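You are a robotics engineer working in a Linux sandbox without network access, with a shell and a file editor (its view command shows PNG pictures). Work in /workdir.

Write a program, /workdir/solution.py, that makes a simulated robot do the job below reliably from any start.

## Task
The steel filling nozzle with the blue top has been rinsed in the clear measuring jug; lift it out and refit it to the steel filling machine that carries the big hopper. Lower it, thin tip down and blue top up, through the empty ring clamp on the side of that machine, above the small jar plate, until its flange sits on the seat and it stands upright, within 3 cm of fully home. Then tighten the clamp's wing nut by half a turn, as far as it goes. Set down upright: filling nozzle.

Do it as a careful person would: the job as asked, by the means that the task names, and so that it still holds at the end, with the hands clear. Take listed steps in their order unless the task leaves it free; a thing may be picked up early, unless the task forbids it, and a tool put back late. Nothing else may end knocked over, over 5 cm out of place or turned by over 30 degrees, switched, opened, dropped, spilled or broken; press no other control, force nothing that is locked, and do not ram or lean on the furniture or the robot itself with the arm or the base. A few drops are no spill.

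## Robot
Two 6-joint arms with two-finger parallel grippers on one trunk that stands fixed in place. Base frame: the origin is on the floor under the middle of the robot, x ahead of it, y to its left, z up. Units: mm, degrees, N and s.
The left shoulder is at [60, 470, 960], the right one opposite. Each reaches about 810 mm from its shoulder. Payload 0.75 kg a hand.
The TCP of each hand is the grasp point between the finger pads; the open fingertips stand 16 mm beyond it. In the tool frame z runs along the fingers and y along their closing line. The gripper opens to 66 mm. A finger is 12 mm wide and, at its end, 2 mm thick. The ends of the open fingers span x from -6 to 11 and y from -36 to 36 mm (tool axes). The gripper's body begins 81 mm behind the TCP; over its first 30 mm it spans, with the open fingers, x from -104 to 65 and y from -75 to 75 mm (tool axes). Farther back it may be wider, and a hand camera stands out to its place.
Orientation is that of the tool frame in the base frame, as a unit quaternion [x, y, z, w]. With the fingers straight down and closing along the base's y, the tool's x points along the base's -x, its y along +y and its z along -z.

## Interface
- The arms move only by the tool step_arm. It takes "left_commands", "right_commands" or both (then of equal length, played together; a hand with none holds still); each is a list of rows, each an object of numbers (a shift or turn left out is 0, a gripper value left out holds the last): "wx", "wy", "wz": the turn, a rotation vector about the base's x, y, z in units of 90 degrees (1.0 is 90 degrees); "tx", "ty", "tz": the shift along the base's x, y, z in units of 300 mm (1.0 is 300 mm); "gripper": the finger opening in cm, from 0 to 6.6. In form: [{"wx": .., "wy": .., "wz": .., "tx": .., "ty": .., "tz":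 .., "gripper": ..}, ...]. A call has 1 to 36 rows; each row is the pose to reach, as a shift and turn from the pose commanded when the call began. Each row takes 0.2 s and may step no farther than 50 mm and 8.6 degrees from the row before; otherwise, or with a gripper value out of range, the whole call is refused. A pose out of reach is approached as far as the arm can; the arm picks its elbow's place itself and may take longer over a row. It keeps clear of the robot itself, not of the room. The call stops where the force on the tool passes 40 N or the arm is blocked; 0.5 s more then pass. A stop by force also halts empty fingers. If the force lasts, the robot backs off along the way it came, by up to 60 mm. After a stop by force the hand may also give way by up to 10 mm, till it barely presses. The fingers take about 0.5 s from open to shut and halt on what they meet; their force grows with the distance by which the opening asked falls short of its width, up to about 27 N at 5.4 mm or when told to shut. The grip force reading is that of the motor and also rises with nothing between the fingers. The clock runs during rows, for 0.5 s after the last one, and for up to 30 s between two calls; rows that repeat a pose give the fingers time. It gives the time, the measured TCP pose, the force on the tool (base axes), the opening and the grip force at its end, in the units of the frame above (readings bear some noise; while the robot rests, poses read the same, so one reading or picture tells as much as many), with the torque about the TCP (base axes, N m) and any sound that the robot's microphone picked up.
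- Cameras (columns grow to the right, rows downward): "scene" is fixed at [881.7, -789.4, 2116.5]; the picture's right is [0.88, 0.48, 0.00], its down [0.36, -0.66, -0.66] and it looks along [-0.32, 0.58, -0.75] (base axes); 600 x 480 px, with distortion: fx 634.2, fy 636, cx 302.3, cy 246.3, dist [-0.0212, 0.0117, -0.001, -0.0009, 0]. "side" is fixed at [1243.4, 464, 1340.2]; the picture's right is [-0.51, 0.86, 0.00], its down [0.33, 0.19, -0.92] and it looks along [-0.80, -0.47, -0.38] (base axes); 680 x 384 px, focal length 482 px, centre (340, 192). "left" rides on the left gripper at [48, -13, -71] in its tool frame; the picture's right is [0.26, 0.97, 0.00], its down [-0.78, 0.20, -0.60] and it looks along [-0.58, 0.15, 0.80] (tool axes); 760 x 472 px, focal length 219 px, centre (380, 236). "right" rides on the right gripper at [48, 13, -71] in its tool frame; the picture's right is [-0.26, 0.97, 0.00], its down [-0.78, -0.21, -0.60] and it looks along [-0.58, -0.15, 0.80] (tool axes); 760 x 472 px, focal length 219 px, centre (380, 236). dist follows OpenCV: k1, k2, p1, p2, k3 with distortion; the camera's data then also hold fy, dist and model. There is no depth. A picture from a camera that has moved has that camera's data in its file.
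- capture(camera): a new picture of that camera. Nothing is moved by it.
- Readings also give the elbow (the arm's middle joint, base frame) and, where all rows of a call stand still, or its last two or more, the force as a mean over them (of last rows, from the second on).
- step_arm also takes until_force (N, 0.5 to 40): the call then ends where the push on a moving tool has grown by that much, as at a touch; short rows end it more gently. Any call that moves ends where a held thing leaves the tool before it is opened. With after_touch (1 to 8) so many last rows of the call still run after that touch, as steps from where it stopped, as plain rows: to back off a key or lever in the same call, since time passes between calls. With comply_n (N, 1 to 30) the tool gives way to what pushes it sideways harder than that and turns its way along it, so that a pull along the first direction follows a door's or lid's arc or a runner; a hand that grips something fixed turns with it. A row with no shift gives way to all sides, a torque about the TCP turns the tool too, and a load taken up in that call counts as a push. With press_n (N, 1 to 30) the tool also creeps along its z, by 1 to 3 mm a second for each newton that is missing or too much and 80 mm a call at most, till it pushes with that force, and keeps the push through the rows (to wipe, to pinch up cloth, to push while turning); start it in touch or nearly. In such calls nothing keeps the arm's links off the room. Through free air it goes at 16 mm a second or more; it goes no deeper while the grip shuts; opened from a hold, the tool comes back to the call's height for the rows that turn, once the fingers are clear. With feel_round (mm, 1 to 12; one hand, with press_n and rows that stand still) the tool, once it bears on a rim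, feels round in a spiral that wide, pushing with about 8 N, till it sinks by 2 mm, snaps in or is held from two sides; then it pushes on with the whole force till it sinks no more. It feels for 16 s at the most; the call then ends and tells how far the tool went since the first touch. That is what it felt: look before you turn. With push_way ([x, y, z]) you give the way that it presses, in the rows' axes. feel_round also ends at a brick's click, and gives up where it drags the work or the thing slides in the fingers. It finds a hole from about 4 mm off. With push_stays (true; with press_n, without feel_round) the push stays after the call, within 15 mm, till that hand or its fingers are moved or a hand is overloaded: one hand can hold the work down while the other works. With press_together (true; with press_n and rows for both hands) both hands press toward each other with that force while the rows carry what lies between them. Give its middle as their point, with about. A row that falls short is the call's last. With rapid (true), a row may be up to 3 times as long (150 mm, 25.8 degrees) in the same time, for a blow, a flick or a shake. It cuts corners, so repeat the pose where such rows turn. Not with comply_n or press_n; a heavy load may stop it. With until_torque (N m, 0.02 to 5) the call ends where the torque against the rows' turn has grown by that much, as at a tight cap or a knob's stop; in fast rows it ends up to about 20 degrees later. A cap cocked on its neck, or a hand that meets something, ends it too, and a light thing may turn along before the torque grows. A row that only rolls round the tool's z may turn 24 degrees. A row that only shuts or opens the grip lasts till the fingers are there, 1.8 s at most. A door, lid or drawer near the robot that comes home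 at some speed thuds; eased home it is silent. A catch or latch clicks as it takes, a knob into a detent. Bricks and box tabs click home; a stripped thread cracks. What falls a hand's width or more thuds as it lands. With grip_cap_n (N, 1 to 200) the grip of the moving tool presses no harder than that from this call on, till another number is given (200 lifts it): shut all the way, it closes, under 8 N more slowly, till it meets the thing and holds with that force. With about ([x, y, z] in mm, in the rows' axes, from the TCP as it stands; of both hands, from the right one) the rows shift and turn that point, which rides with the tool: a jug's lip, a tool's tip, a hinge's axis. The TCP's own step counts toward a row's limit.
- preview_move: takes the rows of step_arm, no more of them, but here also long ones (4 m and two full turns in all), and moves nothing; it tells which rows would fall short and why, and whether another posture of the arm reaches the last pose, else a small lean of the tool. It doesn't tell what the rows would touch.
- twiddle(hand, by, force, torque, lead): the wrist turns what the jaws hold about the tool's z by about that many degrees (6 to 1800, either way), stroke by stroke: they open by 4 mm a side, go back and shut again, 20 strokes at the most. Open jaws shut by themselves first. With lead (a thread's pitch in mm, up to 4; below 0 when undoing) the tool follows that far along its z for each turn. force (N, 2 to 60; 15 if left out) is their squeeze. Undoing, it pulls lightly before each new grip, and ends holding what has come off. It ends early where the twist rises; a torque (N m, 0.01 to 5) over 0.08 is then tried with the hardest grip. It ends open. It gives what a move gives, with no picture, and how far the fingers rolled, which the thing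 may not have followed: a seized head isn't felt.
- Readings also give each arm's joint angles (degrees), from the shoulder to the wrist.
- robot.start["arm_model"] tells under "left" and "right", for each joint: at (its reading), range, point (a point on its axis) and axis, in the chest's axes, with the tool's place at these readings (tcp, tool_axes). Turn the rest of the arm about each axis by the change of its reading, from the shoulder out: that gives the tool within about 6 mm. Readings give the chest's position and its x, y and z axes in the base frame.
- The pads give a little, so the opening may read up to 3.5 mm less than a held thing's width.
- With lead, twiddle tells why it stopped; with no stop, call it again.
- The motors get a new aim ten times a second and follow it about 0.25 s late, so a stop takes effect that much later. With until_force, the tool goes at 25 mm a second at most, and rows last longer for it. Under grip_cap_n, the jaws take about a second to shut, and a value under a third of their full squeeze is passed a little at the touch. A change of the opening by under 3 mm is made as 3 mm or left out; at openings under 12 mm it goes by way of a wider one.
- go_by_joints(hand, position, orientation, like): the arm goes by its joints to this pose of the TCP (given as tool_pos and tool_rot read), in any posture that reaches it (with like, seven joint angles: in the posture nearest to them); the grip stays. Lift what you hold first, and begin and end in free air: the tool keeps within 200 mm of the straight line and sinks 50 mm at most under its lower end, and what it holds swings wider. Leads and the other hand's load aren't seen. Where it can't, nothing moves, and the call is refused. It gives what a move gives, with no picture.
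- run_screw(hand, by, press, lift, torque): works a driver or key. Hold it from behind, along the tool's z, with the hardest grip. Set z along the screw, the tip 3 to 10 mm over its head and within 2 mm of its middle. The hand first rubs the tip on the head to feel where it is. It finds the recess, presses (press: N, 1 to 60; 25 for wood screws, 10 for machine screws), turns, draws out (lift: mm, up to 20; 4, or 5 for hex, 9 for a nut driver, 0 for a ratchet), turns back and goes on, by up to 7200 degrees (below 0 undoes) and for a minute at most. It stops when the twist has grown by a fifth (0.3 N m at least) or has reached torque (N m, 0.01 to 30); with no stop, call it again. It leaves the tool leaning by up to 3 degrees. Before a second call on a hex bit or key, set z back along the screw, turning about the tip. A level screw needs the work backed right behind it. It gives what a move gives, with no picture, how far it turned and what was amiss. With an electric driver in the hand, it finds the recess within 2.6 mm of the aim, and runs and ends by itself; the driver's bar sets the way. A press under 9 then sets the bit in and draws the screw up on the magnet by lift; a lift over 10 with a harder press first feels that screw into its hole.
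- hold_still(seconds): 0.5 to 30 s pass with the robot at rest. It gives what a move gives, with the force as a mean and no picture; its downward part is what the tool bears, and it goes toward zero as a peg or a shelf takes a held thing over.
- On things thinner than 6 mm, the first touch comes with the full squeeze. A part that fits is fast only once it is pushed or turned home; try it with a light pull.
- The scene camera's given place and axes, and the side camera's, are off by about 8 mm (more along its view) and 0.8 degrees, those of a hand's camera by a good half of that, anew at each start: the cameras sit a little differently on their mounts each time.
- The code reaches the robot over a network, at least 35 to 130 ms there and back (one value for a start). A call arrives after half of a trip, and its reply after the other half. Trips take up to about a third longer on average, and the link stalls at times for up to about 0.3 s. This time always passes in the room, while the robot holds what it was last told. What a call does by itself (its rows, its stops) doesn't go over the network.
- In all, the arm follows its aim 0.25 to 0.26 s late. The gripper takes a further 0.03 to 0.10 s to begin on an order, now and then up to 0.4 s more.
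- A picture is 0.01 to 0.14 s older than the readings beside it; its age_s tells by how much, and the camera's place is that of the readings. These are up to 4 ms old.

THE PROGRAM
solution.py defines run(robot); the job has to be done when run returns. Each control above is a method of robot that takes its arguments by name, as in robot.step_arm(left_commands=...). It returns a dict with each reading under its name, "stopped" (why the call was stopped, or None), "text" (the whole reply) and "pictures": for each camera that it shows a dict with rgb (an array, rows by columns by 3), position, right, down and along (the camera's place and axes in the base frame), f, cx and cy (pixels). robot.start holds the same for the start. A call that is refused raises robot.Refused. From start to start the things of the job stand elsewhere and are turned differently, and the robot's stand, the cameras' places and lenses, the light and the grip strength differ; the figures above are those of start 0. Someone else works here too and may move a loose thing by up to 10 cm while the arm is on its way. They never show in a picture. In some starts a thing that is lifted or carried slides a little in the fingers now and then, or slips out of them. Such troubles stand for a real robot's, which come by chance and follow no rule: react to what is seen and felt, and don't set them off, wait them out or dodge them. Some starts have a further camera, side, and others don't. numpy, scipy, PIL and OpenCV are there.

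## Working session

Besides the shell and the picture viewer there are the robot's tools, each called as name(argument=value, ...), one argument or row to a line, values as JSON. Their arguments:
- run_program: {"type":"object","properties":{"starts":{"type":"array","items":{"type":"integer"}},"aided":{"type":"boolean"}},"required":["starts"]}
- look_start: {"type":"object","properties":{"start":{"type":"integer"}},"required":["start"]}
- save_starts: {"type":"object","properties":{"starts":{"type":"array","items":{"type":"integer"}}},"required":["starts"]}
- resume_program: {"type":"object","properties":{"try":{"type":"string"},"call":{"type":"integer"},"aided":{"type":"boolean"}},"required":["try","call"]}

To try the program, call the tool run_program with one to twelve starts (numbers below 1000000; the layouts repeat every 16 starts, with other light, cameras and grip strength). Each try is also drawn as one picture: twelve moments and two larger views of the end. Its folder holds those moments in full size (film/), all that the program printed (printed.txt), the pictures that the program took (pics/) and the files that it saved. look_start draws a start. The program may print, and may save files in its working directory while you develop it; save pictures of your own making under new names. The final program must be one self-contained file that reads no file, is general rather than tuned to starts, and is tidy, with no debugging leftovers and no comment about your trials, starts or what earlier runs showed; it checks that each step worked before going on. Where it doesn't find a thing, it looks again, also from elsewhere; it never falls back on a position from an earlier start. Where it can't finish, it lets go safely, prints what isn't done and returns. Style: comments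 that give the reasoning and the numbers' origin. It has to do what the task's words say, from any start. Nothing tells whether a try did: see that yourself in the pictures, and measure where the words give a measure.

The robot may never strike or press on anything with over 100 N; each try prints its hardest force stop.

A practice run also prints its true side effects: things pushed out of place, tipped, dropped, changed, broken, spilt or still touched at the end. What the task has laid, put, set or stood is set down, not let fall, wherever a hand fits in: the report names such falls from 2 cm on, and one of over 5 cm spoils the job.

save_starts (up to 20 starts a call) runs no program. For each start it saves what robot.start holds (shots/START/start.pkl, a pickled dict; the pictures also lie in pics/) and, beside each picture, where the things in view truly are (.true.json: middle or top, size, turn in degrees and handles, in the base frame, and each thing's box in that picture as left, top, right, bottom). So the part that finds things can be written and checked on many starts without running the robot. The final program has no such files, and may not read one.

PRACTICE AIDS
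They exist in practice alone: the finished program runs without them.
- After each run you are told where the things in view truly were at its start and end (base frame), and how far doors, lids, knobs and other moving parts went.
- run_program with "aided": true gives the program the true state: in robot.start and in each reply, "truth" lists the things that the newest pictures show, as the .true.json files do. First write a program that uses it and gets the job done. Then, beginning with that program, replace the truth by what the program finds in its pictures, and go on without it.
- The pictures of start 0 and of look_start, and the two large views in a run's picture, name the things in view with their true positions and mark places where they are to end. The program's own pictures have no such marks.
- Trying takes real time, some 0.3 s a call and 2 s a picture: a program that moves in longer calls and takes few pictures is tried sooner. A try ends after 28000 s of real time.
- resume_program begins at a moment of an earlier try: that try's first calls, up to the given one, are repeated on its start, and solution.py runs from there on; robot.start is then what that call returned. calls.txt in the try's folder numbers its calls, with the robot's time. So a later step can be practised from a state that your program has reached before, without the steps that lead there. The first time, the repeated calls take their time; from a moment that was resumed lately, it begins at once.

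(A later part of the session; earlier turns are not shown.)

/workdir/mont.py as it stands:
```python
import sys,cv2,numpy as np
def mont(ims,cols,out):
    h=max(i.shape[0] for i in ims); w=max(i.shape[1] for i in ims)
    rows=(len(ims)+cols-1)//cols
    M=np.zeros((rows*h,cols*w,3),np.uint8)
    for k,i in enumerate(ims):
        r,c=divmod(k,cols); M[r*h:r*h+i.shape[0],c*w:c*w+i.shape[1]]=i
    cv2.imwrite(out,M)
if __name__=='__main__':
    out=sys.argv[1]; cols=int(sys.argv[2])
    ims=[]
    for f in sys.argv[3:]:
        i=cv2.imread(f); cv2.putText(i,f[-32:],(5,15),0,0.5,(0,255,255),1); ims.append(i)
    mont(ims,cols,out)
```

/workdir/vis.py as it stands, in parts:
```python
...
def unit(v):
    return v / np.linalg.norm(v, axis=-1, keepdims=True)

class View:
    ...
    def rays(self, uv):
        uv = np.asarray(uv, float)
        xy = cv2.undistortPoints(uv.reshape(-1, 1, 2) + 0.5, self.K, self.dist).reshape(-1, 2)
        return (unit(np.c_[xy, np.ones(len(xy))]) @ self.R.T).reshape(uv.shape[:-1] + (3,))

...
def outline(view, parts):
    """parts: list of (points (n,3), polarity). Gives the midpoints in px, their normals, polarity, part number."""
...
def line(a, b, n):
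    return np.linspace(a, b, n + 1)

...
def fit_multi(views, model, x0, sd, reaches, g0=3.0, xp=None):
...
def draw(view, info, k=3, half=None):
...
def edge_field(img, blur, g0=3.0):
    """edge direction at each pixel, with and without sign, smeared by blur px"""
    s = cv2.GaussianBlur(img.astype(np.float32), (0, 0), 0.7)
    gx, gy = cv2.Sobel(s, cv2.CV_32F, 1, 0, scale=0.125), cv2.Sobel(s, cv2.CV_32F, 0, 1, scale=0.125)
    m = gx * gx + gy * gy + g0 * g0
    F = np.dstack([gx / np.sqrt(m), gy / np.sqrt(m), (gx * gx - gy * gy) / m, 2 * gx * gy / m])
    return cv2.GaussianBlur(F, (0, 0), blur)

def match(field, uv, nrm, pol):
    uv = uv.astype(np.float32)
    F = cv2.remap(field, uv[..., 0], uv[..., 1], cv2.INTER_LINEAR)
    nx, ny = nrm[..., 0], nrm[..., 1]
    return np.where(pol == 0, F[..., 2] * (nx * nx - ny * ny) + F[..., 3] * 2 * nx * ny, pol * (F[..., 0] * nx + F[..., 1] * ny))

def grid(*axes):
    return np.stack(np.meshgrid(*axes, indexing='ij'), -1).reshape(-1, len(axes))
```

View /workdir/v/a.png

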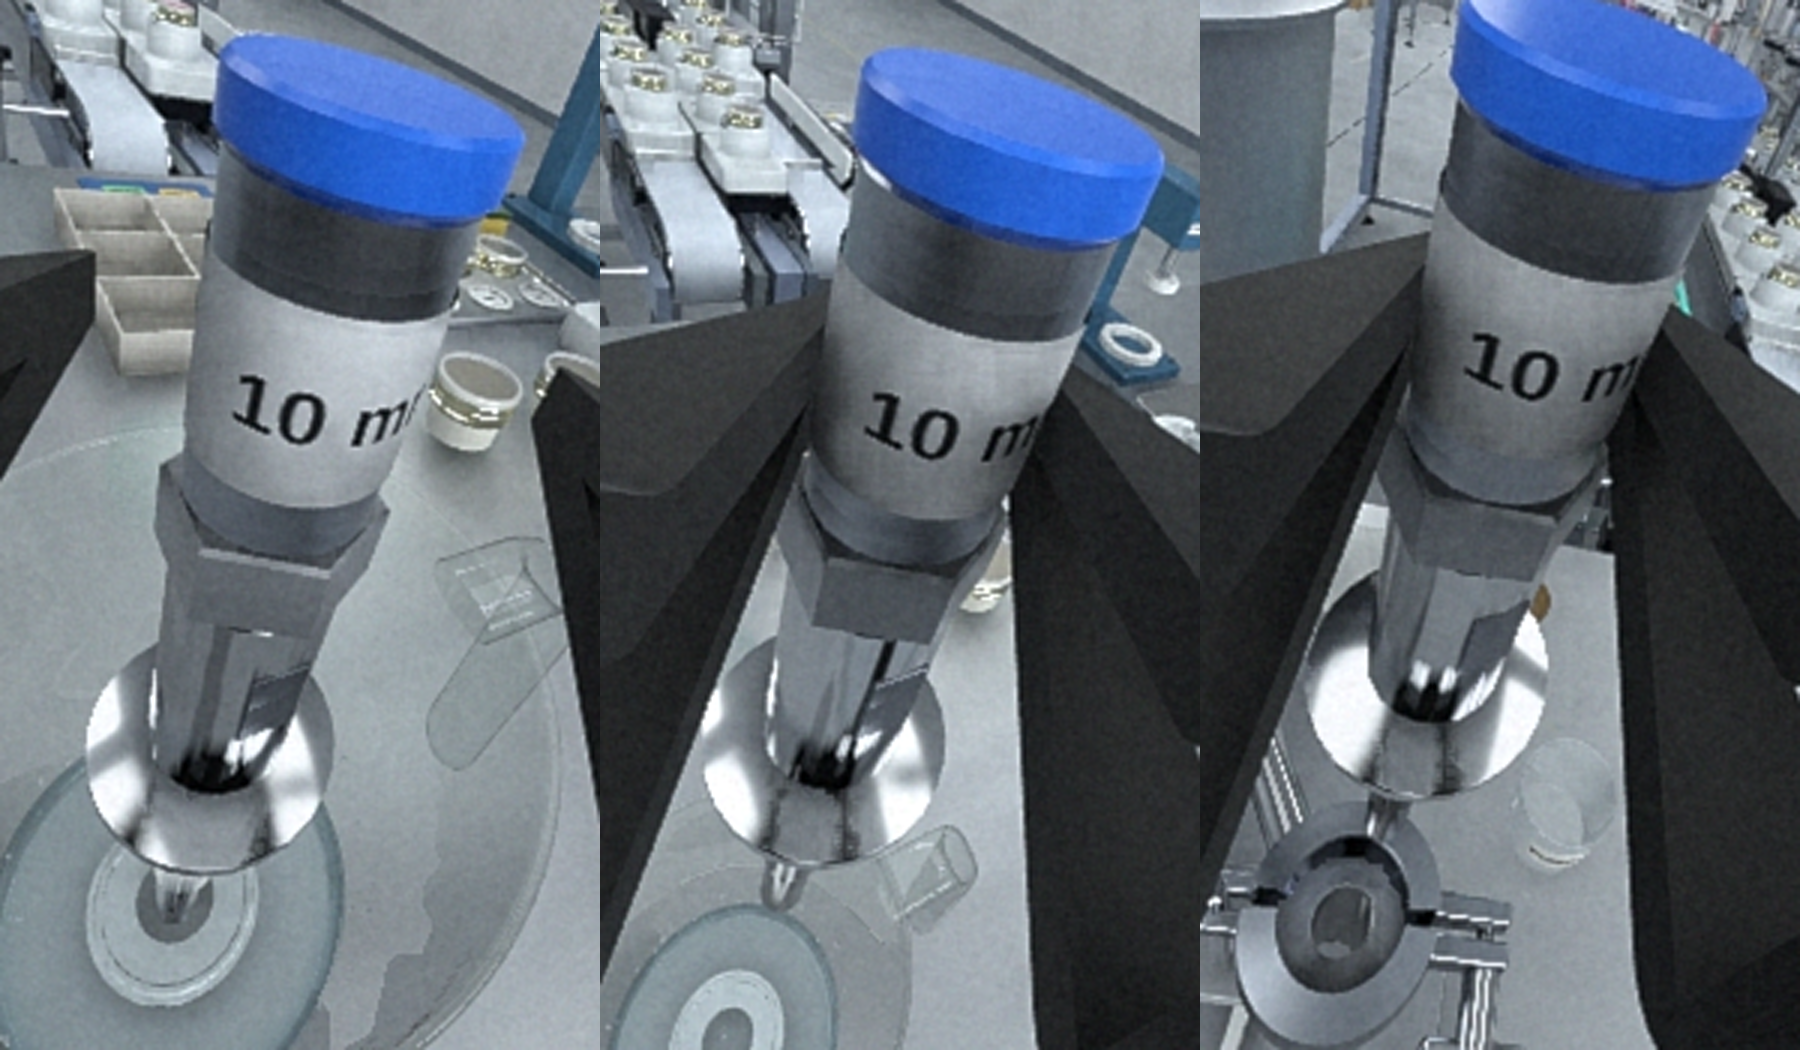

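```bash
cd /workdir; cat > t11.py <<'E'
from t3 import *
V=pickle.load(open('V.pkl','rb'))
idx=[4,5,6,13,14,15,16,18,20,21]
V=[V[i] for i in idx]
def blue(rgb):
    f=rgb.astype(np.float32); return f[...,2]-(f[...,0]+f[...,1])/2
for v in V:
    v.grey=v.grey.astype(np.float32)-1.5*np.clip(blue(v.rgb)-20,0,200)
def nozzle(g,o,a,eye):
    rc,hc,rl,h1,h2,hf,rb,rt,hb,rt2=g; rf=25
    d=eye-o; up=d@a; u=d-up*a; D=np.linalg.norm(u); u=u/D; w=np.cross(a,u)
    def pt(r,h,f): return o-np.multiply.outer(h+0*f,a)+(r*np.cos(f))[:,None]*u+(r*np.sin(f))[:,None]*w
    def arc(r,h,f0,f1,n): return pt(r,h,np.radians(np.linspace(f0,f1,n+1)))
    def sides(r0,h0,r1,h1,n,pol):
        r=np.linspace(r0,r1,n+1); f=np.arccos(r/D); h=np.linspace(h0,h1,n+1)
        return [(pt(r,h,f),pol),(pt(r,h,-f)[::-1],pol)]
    return [(arc(rc-.6,.3,-100,-260,24),1),(arc(rc,hc,65,-65,24),1)]+sides(rc,2,rc,hc-1,8,1)+[(arc(rl,h1,-65,65,24),-1),(arc(rl,h2,-55,55,20),1),(arc(rf,hf,-125,125,60),0)]+sides(rl,hc+3,rl,h2,16,0)+sides(rb,75,rb,120,14,0)+[(arc(rb,hb,-60,60,12),0)]+sides(rt,185,rt,215,8,0)+[(arc(rt2,232,-70,70,5),0)]
def axis(t): return unit(np.array([t[0],t[1],1]))
NG=10
def model(x,k): 
    c=x[NG+5*k:NG+5*k+5]; return nozzle(x[:NG],c[:3],axis(c[3:]),V[k].pos)
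model.deps=lambda k:list(range(NG))+list(range(NG+5*k,NG+5+5*k))
x=np.r_[14.7,9,14,19,46,131,13,7,128,5,np.zeros(5*len(V))]
for k,v in enumerate(V):
    m=(blue(v.rgb)>60).astype(np.uint8); n,lab,st,cen=cv2.connectedComponentsWithStats(m)
    j=[i for i in range(1,n) if 330<cen[i][0]<450 and cen[i][1]>90]; j=max(j,key=lambda i:st[i,4])
    r=v.rays(cen[j]); best=(-9,)
    F=edge_field(v.grey,1.5,6)
    for D in np.geomspace(60,260,60):
        c=v.pos+D*r+[0,0,4]
        sc=lambda a,s: match(F,*[z[s] for z in outline(v,nozzle(x[:NG],c,a,v.pos))[:3]]).mean()
        s=sc(axis([0,0]),slice(0,64))
        if s>best[0]: best=(s,c)
    c=best[1]; t=max(grid(np.arange(-.1,.1,.0125),np.arange(-.1,.1,.0125)),key=lambda t:sc(axis(t),slice(64,None))) if k>5 else (0,0)
    x[NG+5*k:NG+5*k+5]=np.r_[c,t]
sd=np.r_[[.01]*NG,([10,10,10,.002,.002])*6,([10,10,10,.1,.1])*4]
x,s,info=fit_multi(V,model,x,sd,[5,5,4,4],g0=6)
sd[:NG]=3
x,s,info=fit_multi(V,model,x,sd,[5,5,4,4,3,3,3,2,2,2,2],g0=6)
np.set_printoptions(precision=3,suppress=True)
print(x[:NG],s[:NG]); print(x[NG:].reshape(-1,5)); print(s[NG:].reshape(-1,5))
mont([draw(V[k],info[k],half=700) for k in range(len(V))],5,'v/a.png')
E
python3 t11.py
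```

```text
[ 15.546   6.664  14.5    19.26   44.487 132.421  13.16    8.187 127.304
   8.825] [0.057 0.066 0.051 0.085 0.161 0.363 0.06  0.106 0.362 0.255]
[[ 367.671  118.562 1152.976    0.      -0.001]
 [ 408.648   92.495 1091.215    0.      -0.001]
 [ 516.281   13.669 1065.988    0.001    0.001]
 [ 437.04    76.209 1110.797    0.001   -0.001]
 [ 500.526   35.991 1081.81    -0.001   -0.   ]
 [ 490.816   40.685 1080.703    0.001   -0.   ]
 [ 480.926   41.985 1085.048    0.038   -0.039]
 [ 497.664   23.423 1257.967    0.049    0.105]
 [ 704.827  316.346 1288.004    0.041    0.001]
 [ 750.546  316.845 1292.021   -0.064    0.014]]
[[0.194 0.135 0.174 0.002 0.001]
 [0.253 0.199 0.085 0.002 0.001]
 [0.458 0.378 0.184 0.002 0.002]
 [0.506 0.301 0.424 0.002 0.002]
 [0.373 0.266 0.109 0.002 0.001]
 [0.261 0.195 0.134 0.001 0.001]
 [0.24  0.202 0.118 0.002 0.001]
 [0.323 0.28  0.174 0.002 0.002]
 [0.4   0.097 0.196 0.003 0.001]
 [0.236 0.046 0.064 0.002 0.001]]
```

View /workdir/v/a.png

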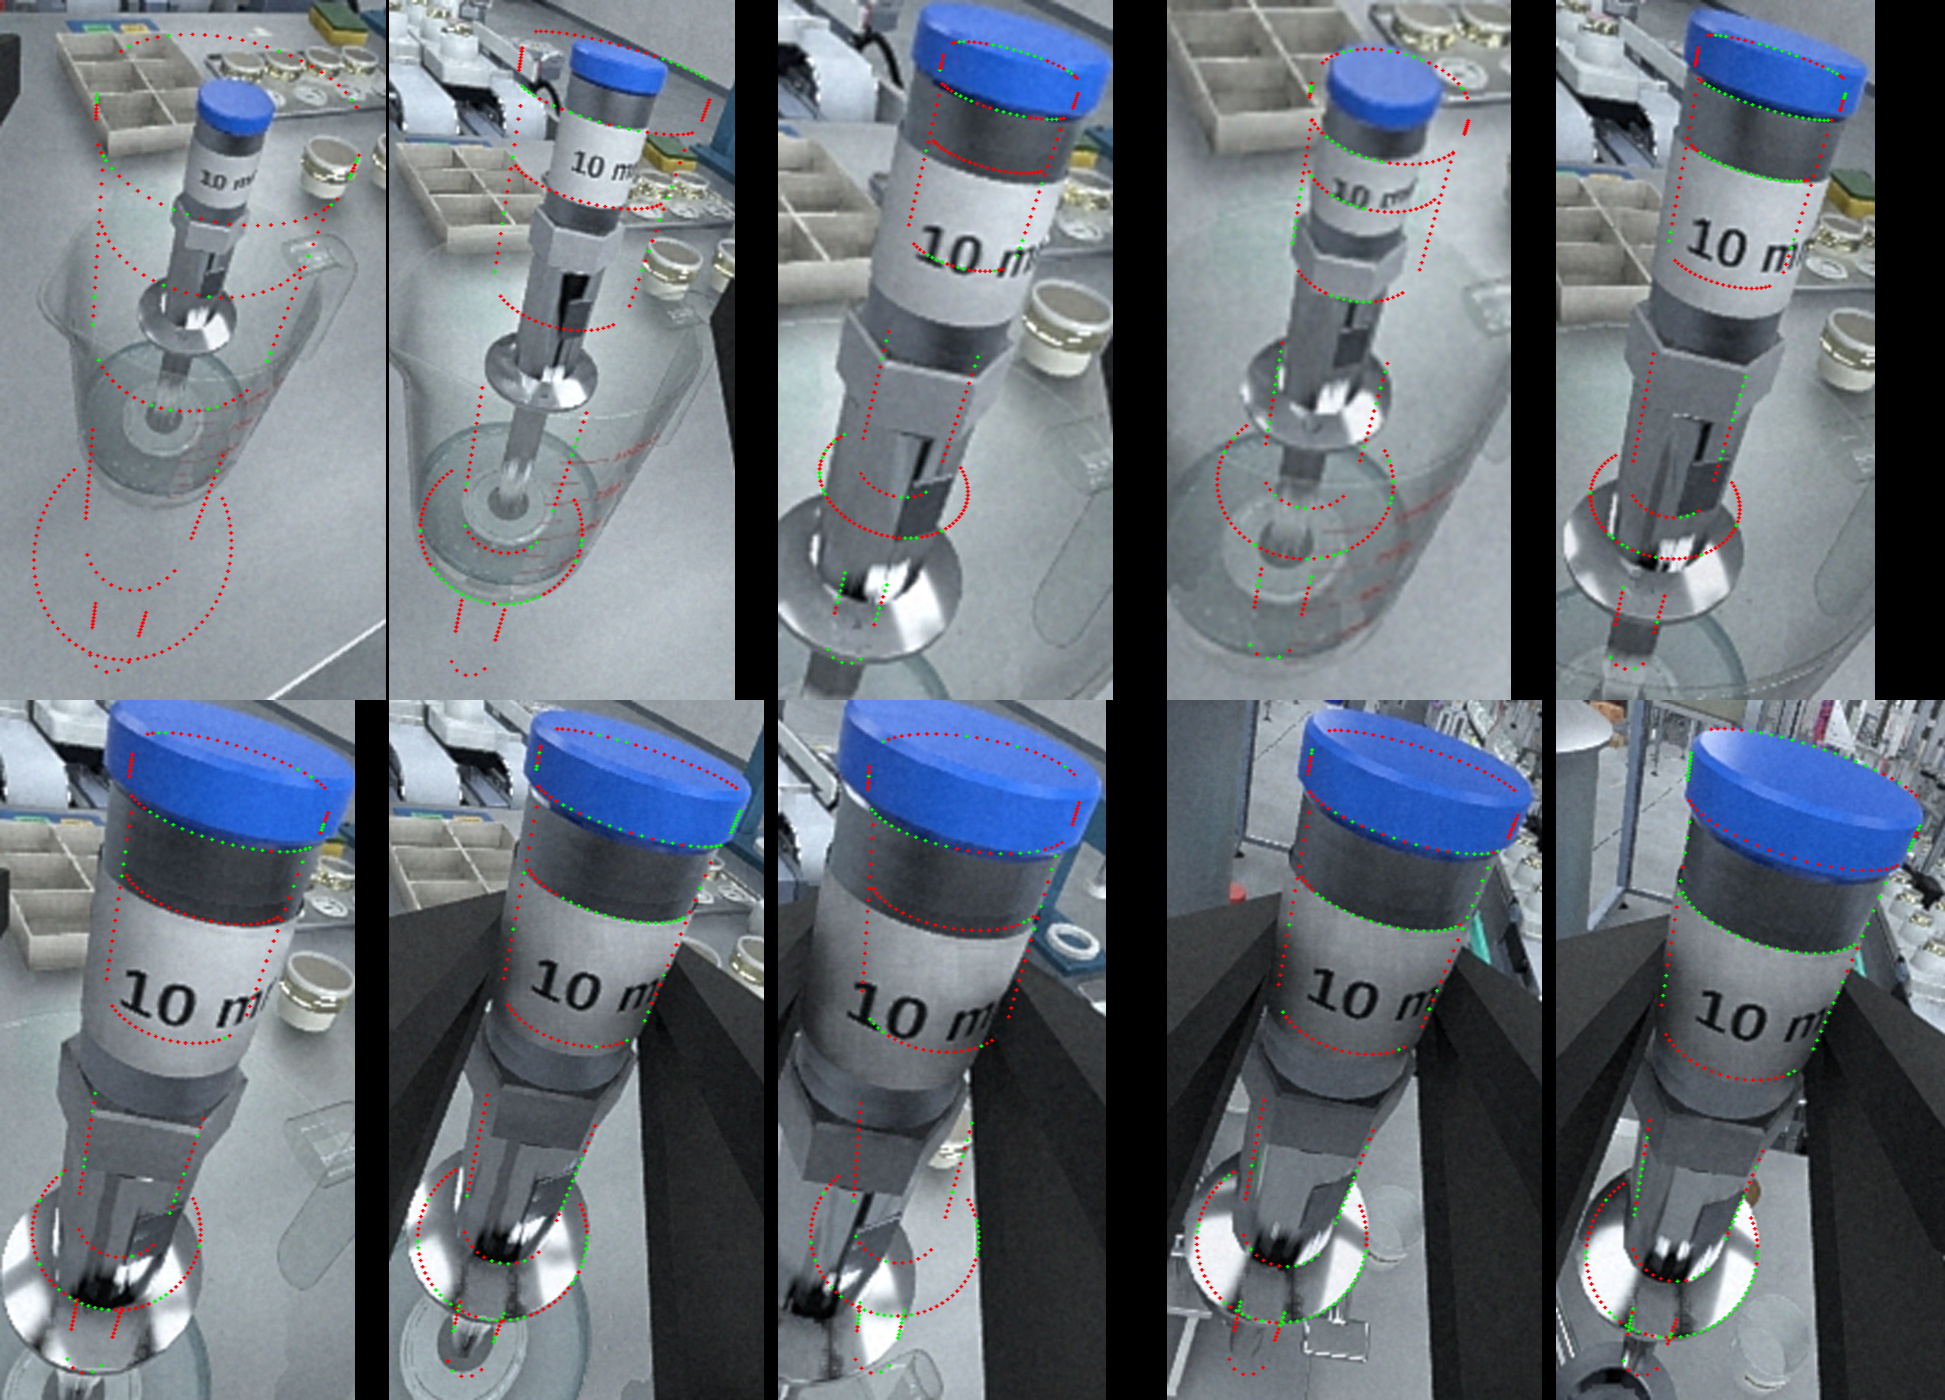

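```bash
cd /workdir; python3 - <<'E'
s=open('vis.py').read()
s=s.replace("""    F = cv2.remap(field, uv[..., 0], uv[..., 1], cv2.INTER_LINEAR)
""","""    flat = uv.reshape(-1, uv.shape[-2], 2)
    F = cv2.remap(field, flat[..., 0], flat[..., 1], cv2.INTER_LINEAR).reshape(uv.shape[:-1] + (4,))
""")
open('vis.py','w').write(s)
E
python3 t11.py
```

```text
[ 14.253   7.751  13.939  17.333  42.61  124.803  13.681   6.626 120.764
   6.42 ] [0.034 0.047 0.033 0.056 0.084 0.179 0.036 0.102 0.196 0.224]
[[ 473.885   49.414 1083.238    0.001   -0.003]
 [ 473.084   48.25  1081.788   -0.      -0.   ]
 [ 472.959   48.52  1081.464   -0.001   -0.002]
 [ 477.084   55.198 1088.222    0.001   -0.002]
 [ 475.156   51.858 1088.563   -0.001    0.   ]
 [ 487.104   42.734 1082.939    0.       0.   ]
 [ 472.882   48.857 1088.596   -0.01    -0.013]
 [ 482.481   36.317 1265.857   -0.007   -0.023]
 [ 701.383  316.458 1289.972    0.046   -0.014]
 [ 745.315  317.366 1292.552   -0.081    0.006]]
[[0.408 0.275 0.335 0.002 0.001]
 [0.303 0.216 0.108 0.002 0.001]
 [0.182 0.145 0.067 0.001 0.001]
 [0.444 0.271 0.375 0.002 0.001]
 [0.187 0.124 0.06  0.001 0.001]
 [0.229 0.174 0.129 0.002 0.001]
 [0.128 0.1   0.047 0.001 0.001]
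 [0.121 0.098 0.047 0.001 0.001]
 [0.371 0.109 0.159 0.003 0.001]
 [0.161 0.044 0.045 0.001 0.001]]
```

View /workdir/v/a.png

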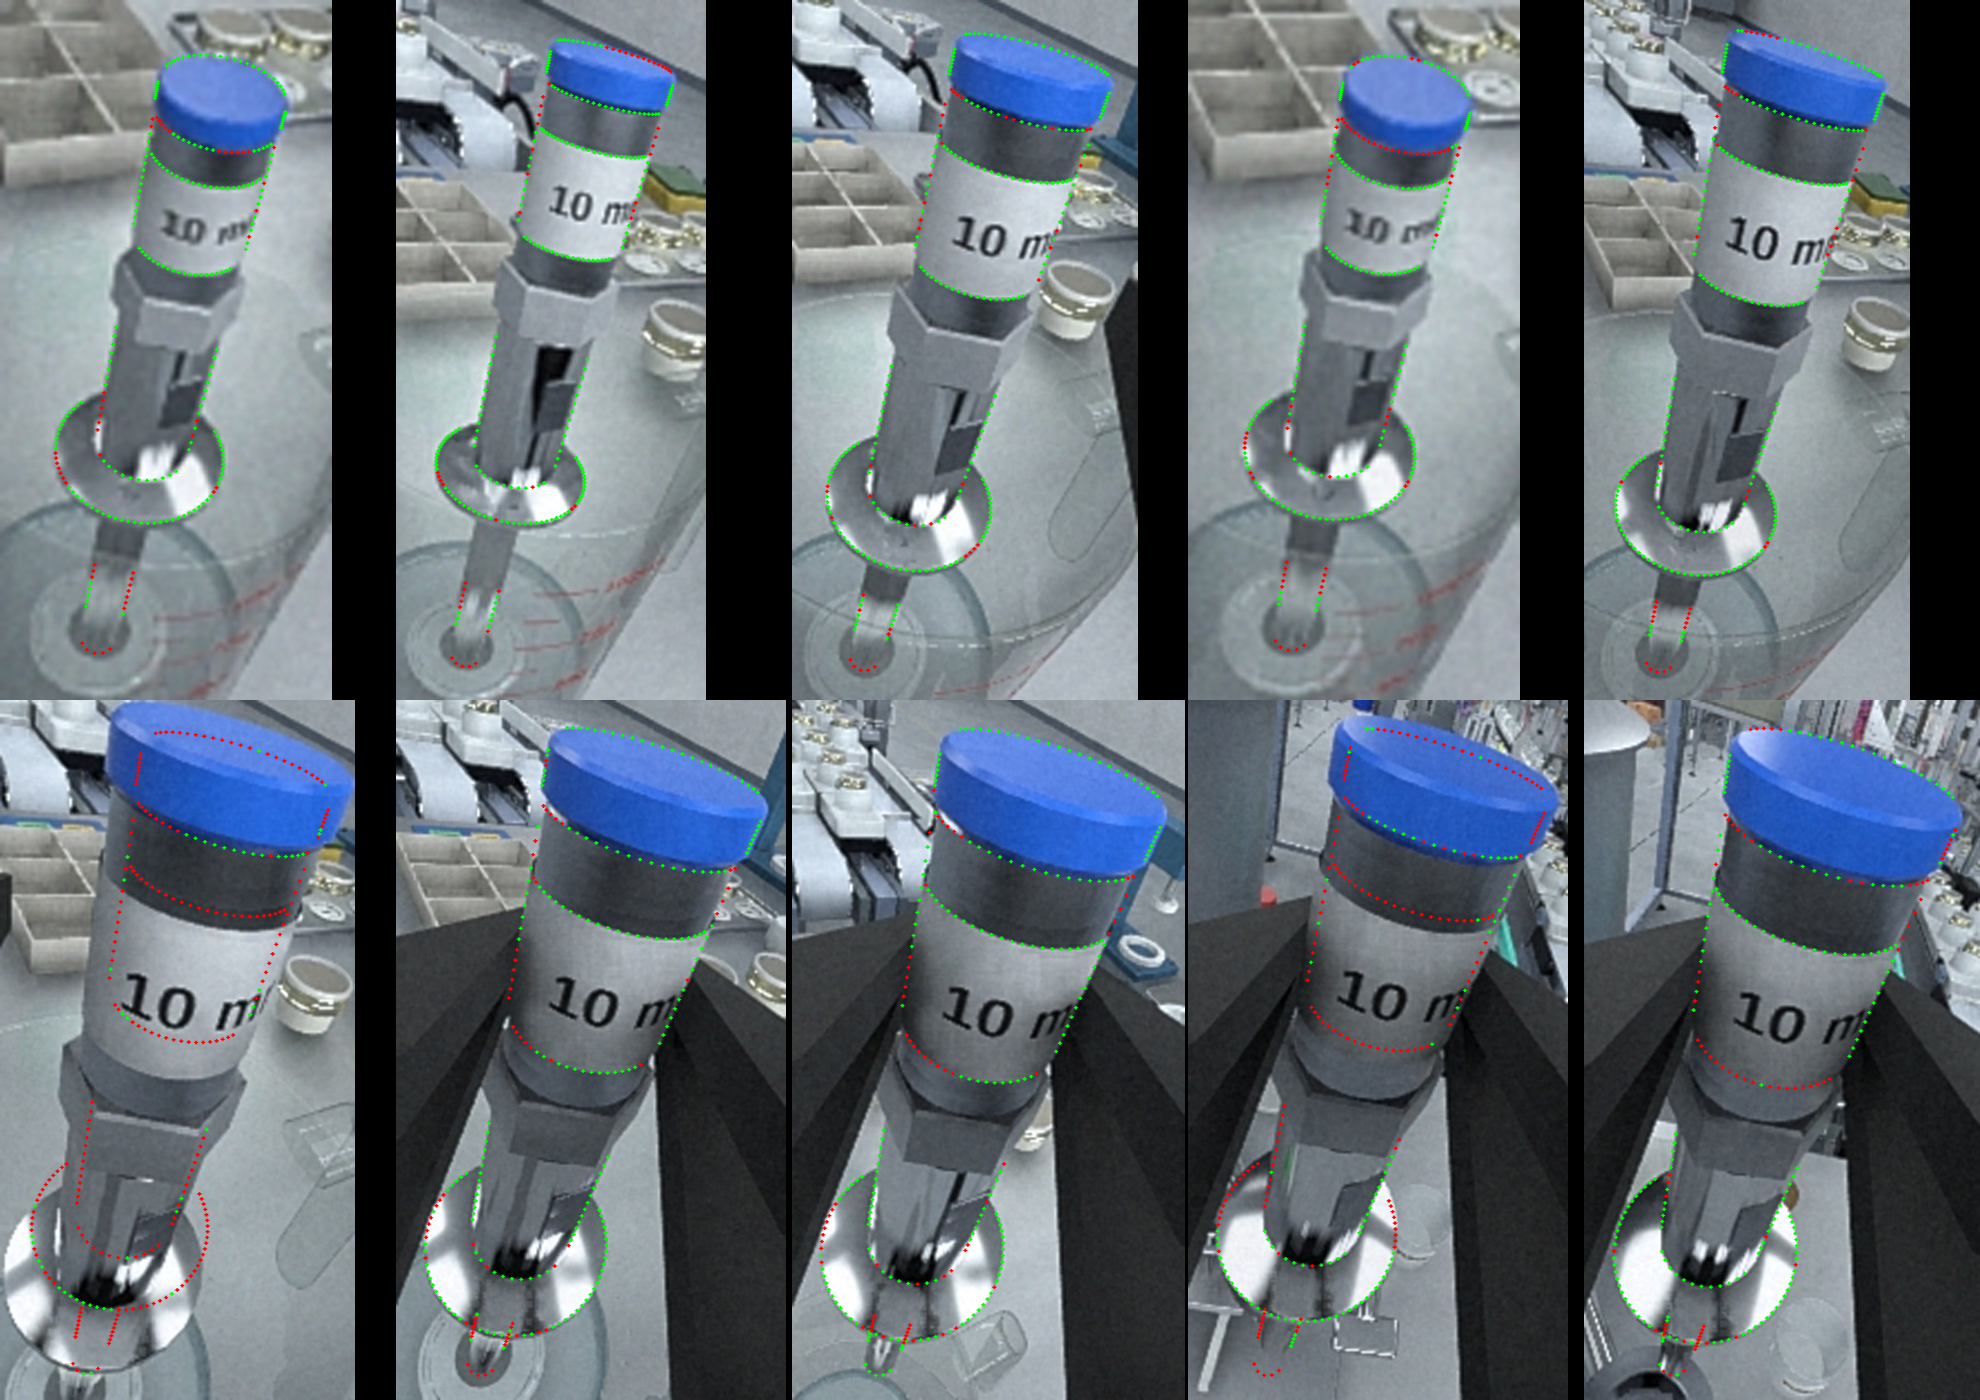

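```bash
cd /workdir; cat > t12.py <<'E'
from t3 import *
V=pickle.load(open('V.pkl','rb'))
def crop(v,x0,y0,x1,y1,k): return cv2.resize(v.rgb[y0:y1,x0:x1,::-1],None,fx=k,fy=k,interpolation=cv2.INTER_CUBIC)
mont([crop(V[0],320,185,440,290,7.5),crop(V[1],295,195,465,335,5.3),crop(V[2],275,275,475,455,4.5),crop(V[3],265,225,475,420,4.2)],2,'v/a.png')
E
python3 t12.py
```

```text
(no output)
```

View /workdir/v/a.png

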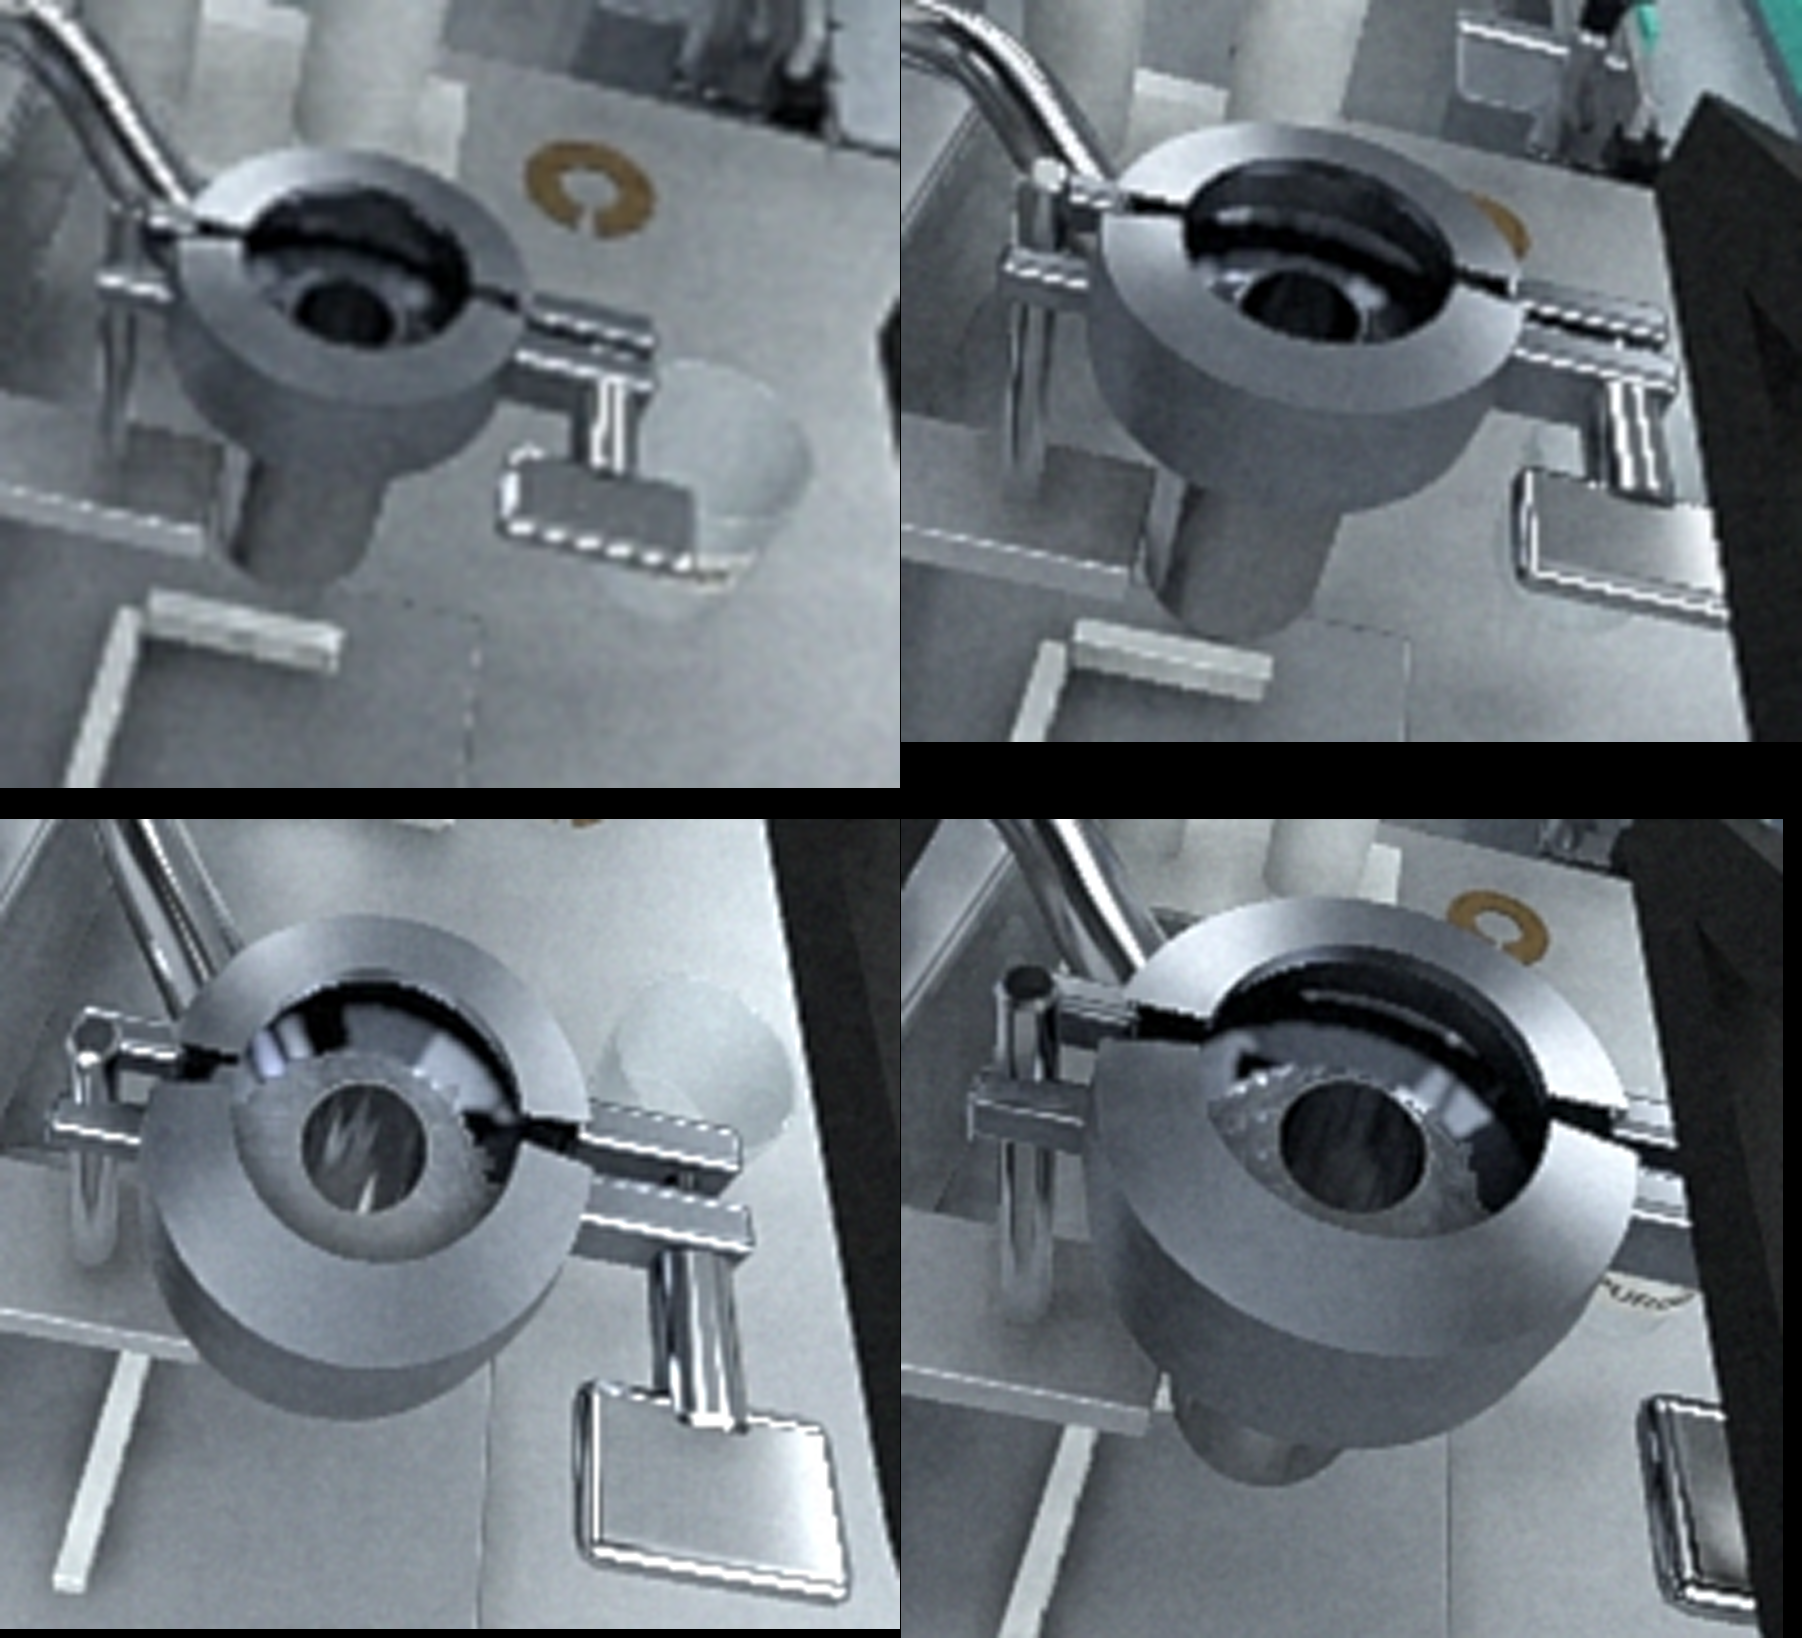

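```bash
cd /workdir; cat > t13.py <<'E'
from t3 import *
V=pickle.load(open('V.pkl','rb'))
V=[V[i] for i in (0,1,2,3,21)]
for v in V: v.pos=v.pos+v.TR@[0.1,4.65,3.1]
def clamp(g,o,eye):
    rb,zb,ro,zo,zl,rh,zh,rt,zt,x0,x1,hw,th,rs,yl=g
    d=eye-o; f0=np.degrees(np.arctan2(d[1],d[0])); D=np.hypot(*d[:2])
    def arc(r,z,a,b,n):
        f=np.radians(np.linspace(a,b,n+1)); return o+np.c_[r*np.cos(f),r*np.sin(f),z+0*f]
    def L(a,b,n): return o+line(np.array(a,float),np.array(b,float),n)
    P=[(arc(rb,zb,-78,78,24),0),(arc(rb,zb,102,258,24),0),(arc(ro,zo,-78,70,30),0),(arc(ro,zo,102,258,30),0),(arc(ro,zl,f0-55,f0+55,24),0),(arc(rh,zh,f0+70,f0+290,20),0)]
    for s in(-1,1):
        a=np.radians(f0)+s*np.arccos(rt/D); p=rt*np.array([np.cos(a),np.sin(a)])
        if d[2]<1.2*D: P.append((L([*p,zt+2],[*p,zt+20],8),0))
        P.append((L([x0+1.5,-48+s*hw,0],[x1-1.5,-48+s*hw,0],10),0))
        e=d-[0,-48,0]; n=unit(np.array([0,e[2],-e[1]]))*rs*s
        P.append((L([x1+3,-48,0]+n,[-12,-48,0]+n,8),0))
    if d[2]<1.2*D: P.append((arc(rt,zt,f0-70,f0+70,12),0))
    P+=[(L([x0,-48-hw+2,-th],[x0,-48+hw-2,-th],16),0),(L([x1,-48-hw+2,th],[x1,-48-6,th],6),0),(L([x1,-48+6,th],[x1,-48+hw-2,th],6),0)]
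    return P
NG=15
def model(x,k): return clamp(x[:NG],x[NG:NG+3]+x[NG+3+3*k:NG+6+3*k],V[k].pos)
model.deps=lambda k:list(range(NG+3))+list(range(NG+3+3*k,NG+6+3*k))
x=np.r_[19,11,31,8,-8,9.5,-2,15,-55,-43,-27,16,1.5,4.5,-53,750,320,1023,np.zeros(3*len(V))]
g=np.arange(-14,14.1,1.5); G=grid(g,g,g)
xp=x.copy()
for k,v in enumerate(V):
    uv,nrm,pol,part=outline(v,[(P+G[:,None],s) for P,s in model(x,k)])
    sc=match(edge_field(v.grey,1.2,4),uv,nrm,pol).mean(1); print(G[sc.argmax()],sc.max())
    x[NG+3+3*k:NG+6+3*k]=G[sc.argmax()]
sd=np.r_[[1.5]*NG,10,10,10,[1.]*12,5,5,5]
x,s,info=fit_multi(V,model,x,sd,[6,6,5,5,4,4,4,3,3,3,2,2,2,2],g0=4,xp=xp)
np.set_printoptions(precision=2,suppress=True,linewidth=200)
print(x[:NG],s[:NG]); print(x[NG:].reshape(-1,3))
mont([draw(V[k],info[k],half=640) for k in range(len(V))],3,'v/a.png')
E
python3 t13.py
```

```text
[ 1.  -9.5  4. ] 0.39386449630976333
[  2.5 -11.   -0.5] 0.3629976793958925
[  2.5 -12.5  -0.5] 0.5124344299041166
[  2.5 -12.5  -2. ] 0.268015808337697
[ 1.  -2.  -0.5] 0.42586670748281136
[ 20.01  10.03  30.59   9.12 -11.29   9.08  -3.75  16.29 -55.25 -41.96 -25.99  15.23   1.87   3.05 -53.  ] [0.06 0.21 0.08 0.21 0.29 0.09 0.28 0.17 0.81 0.18 0.21 0.07 0.24 0.08 1.5 ]
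[[ 751.42  309.05 1024.17]
 [  -0.07    0.93    2.63]
 [  -0.43   -0.37   -1.1 ]
 [   0.32   -0.57    0.17]
 [   0.24   -0.44   -1.69]
 [  -0.87    8.48    0.09]]
```

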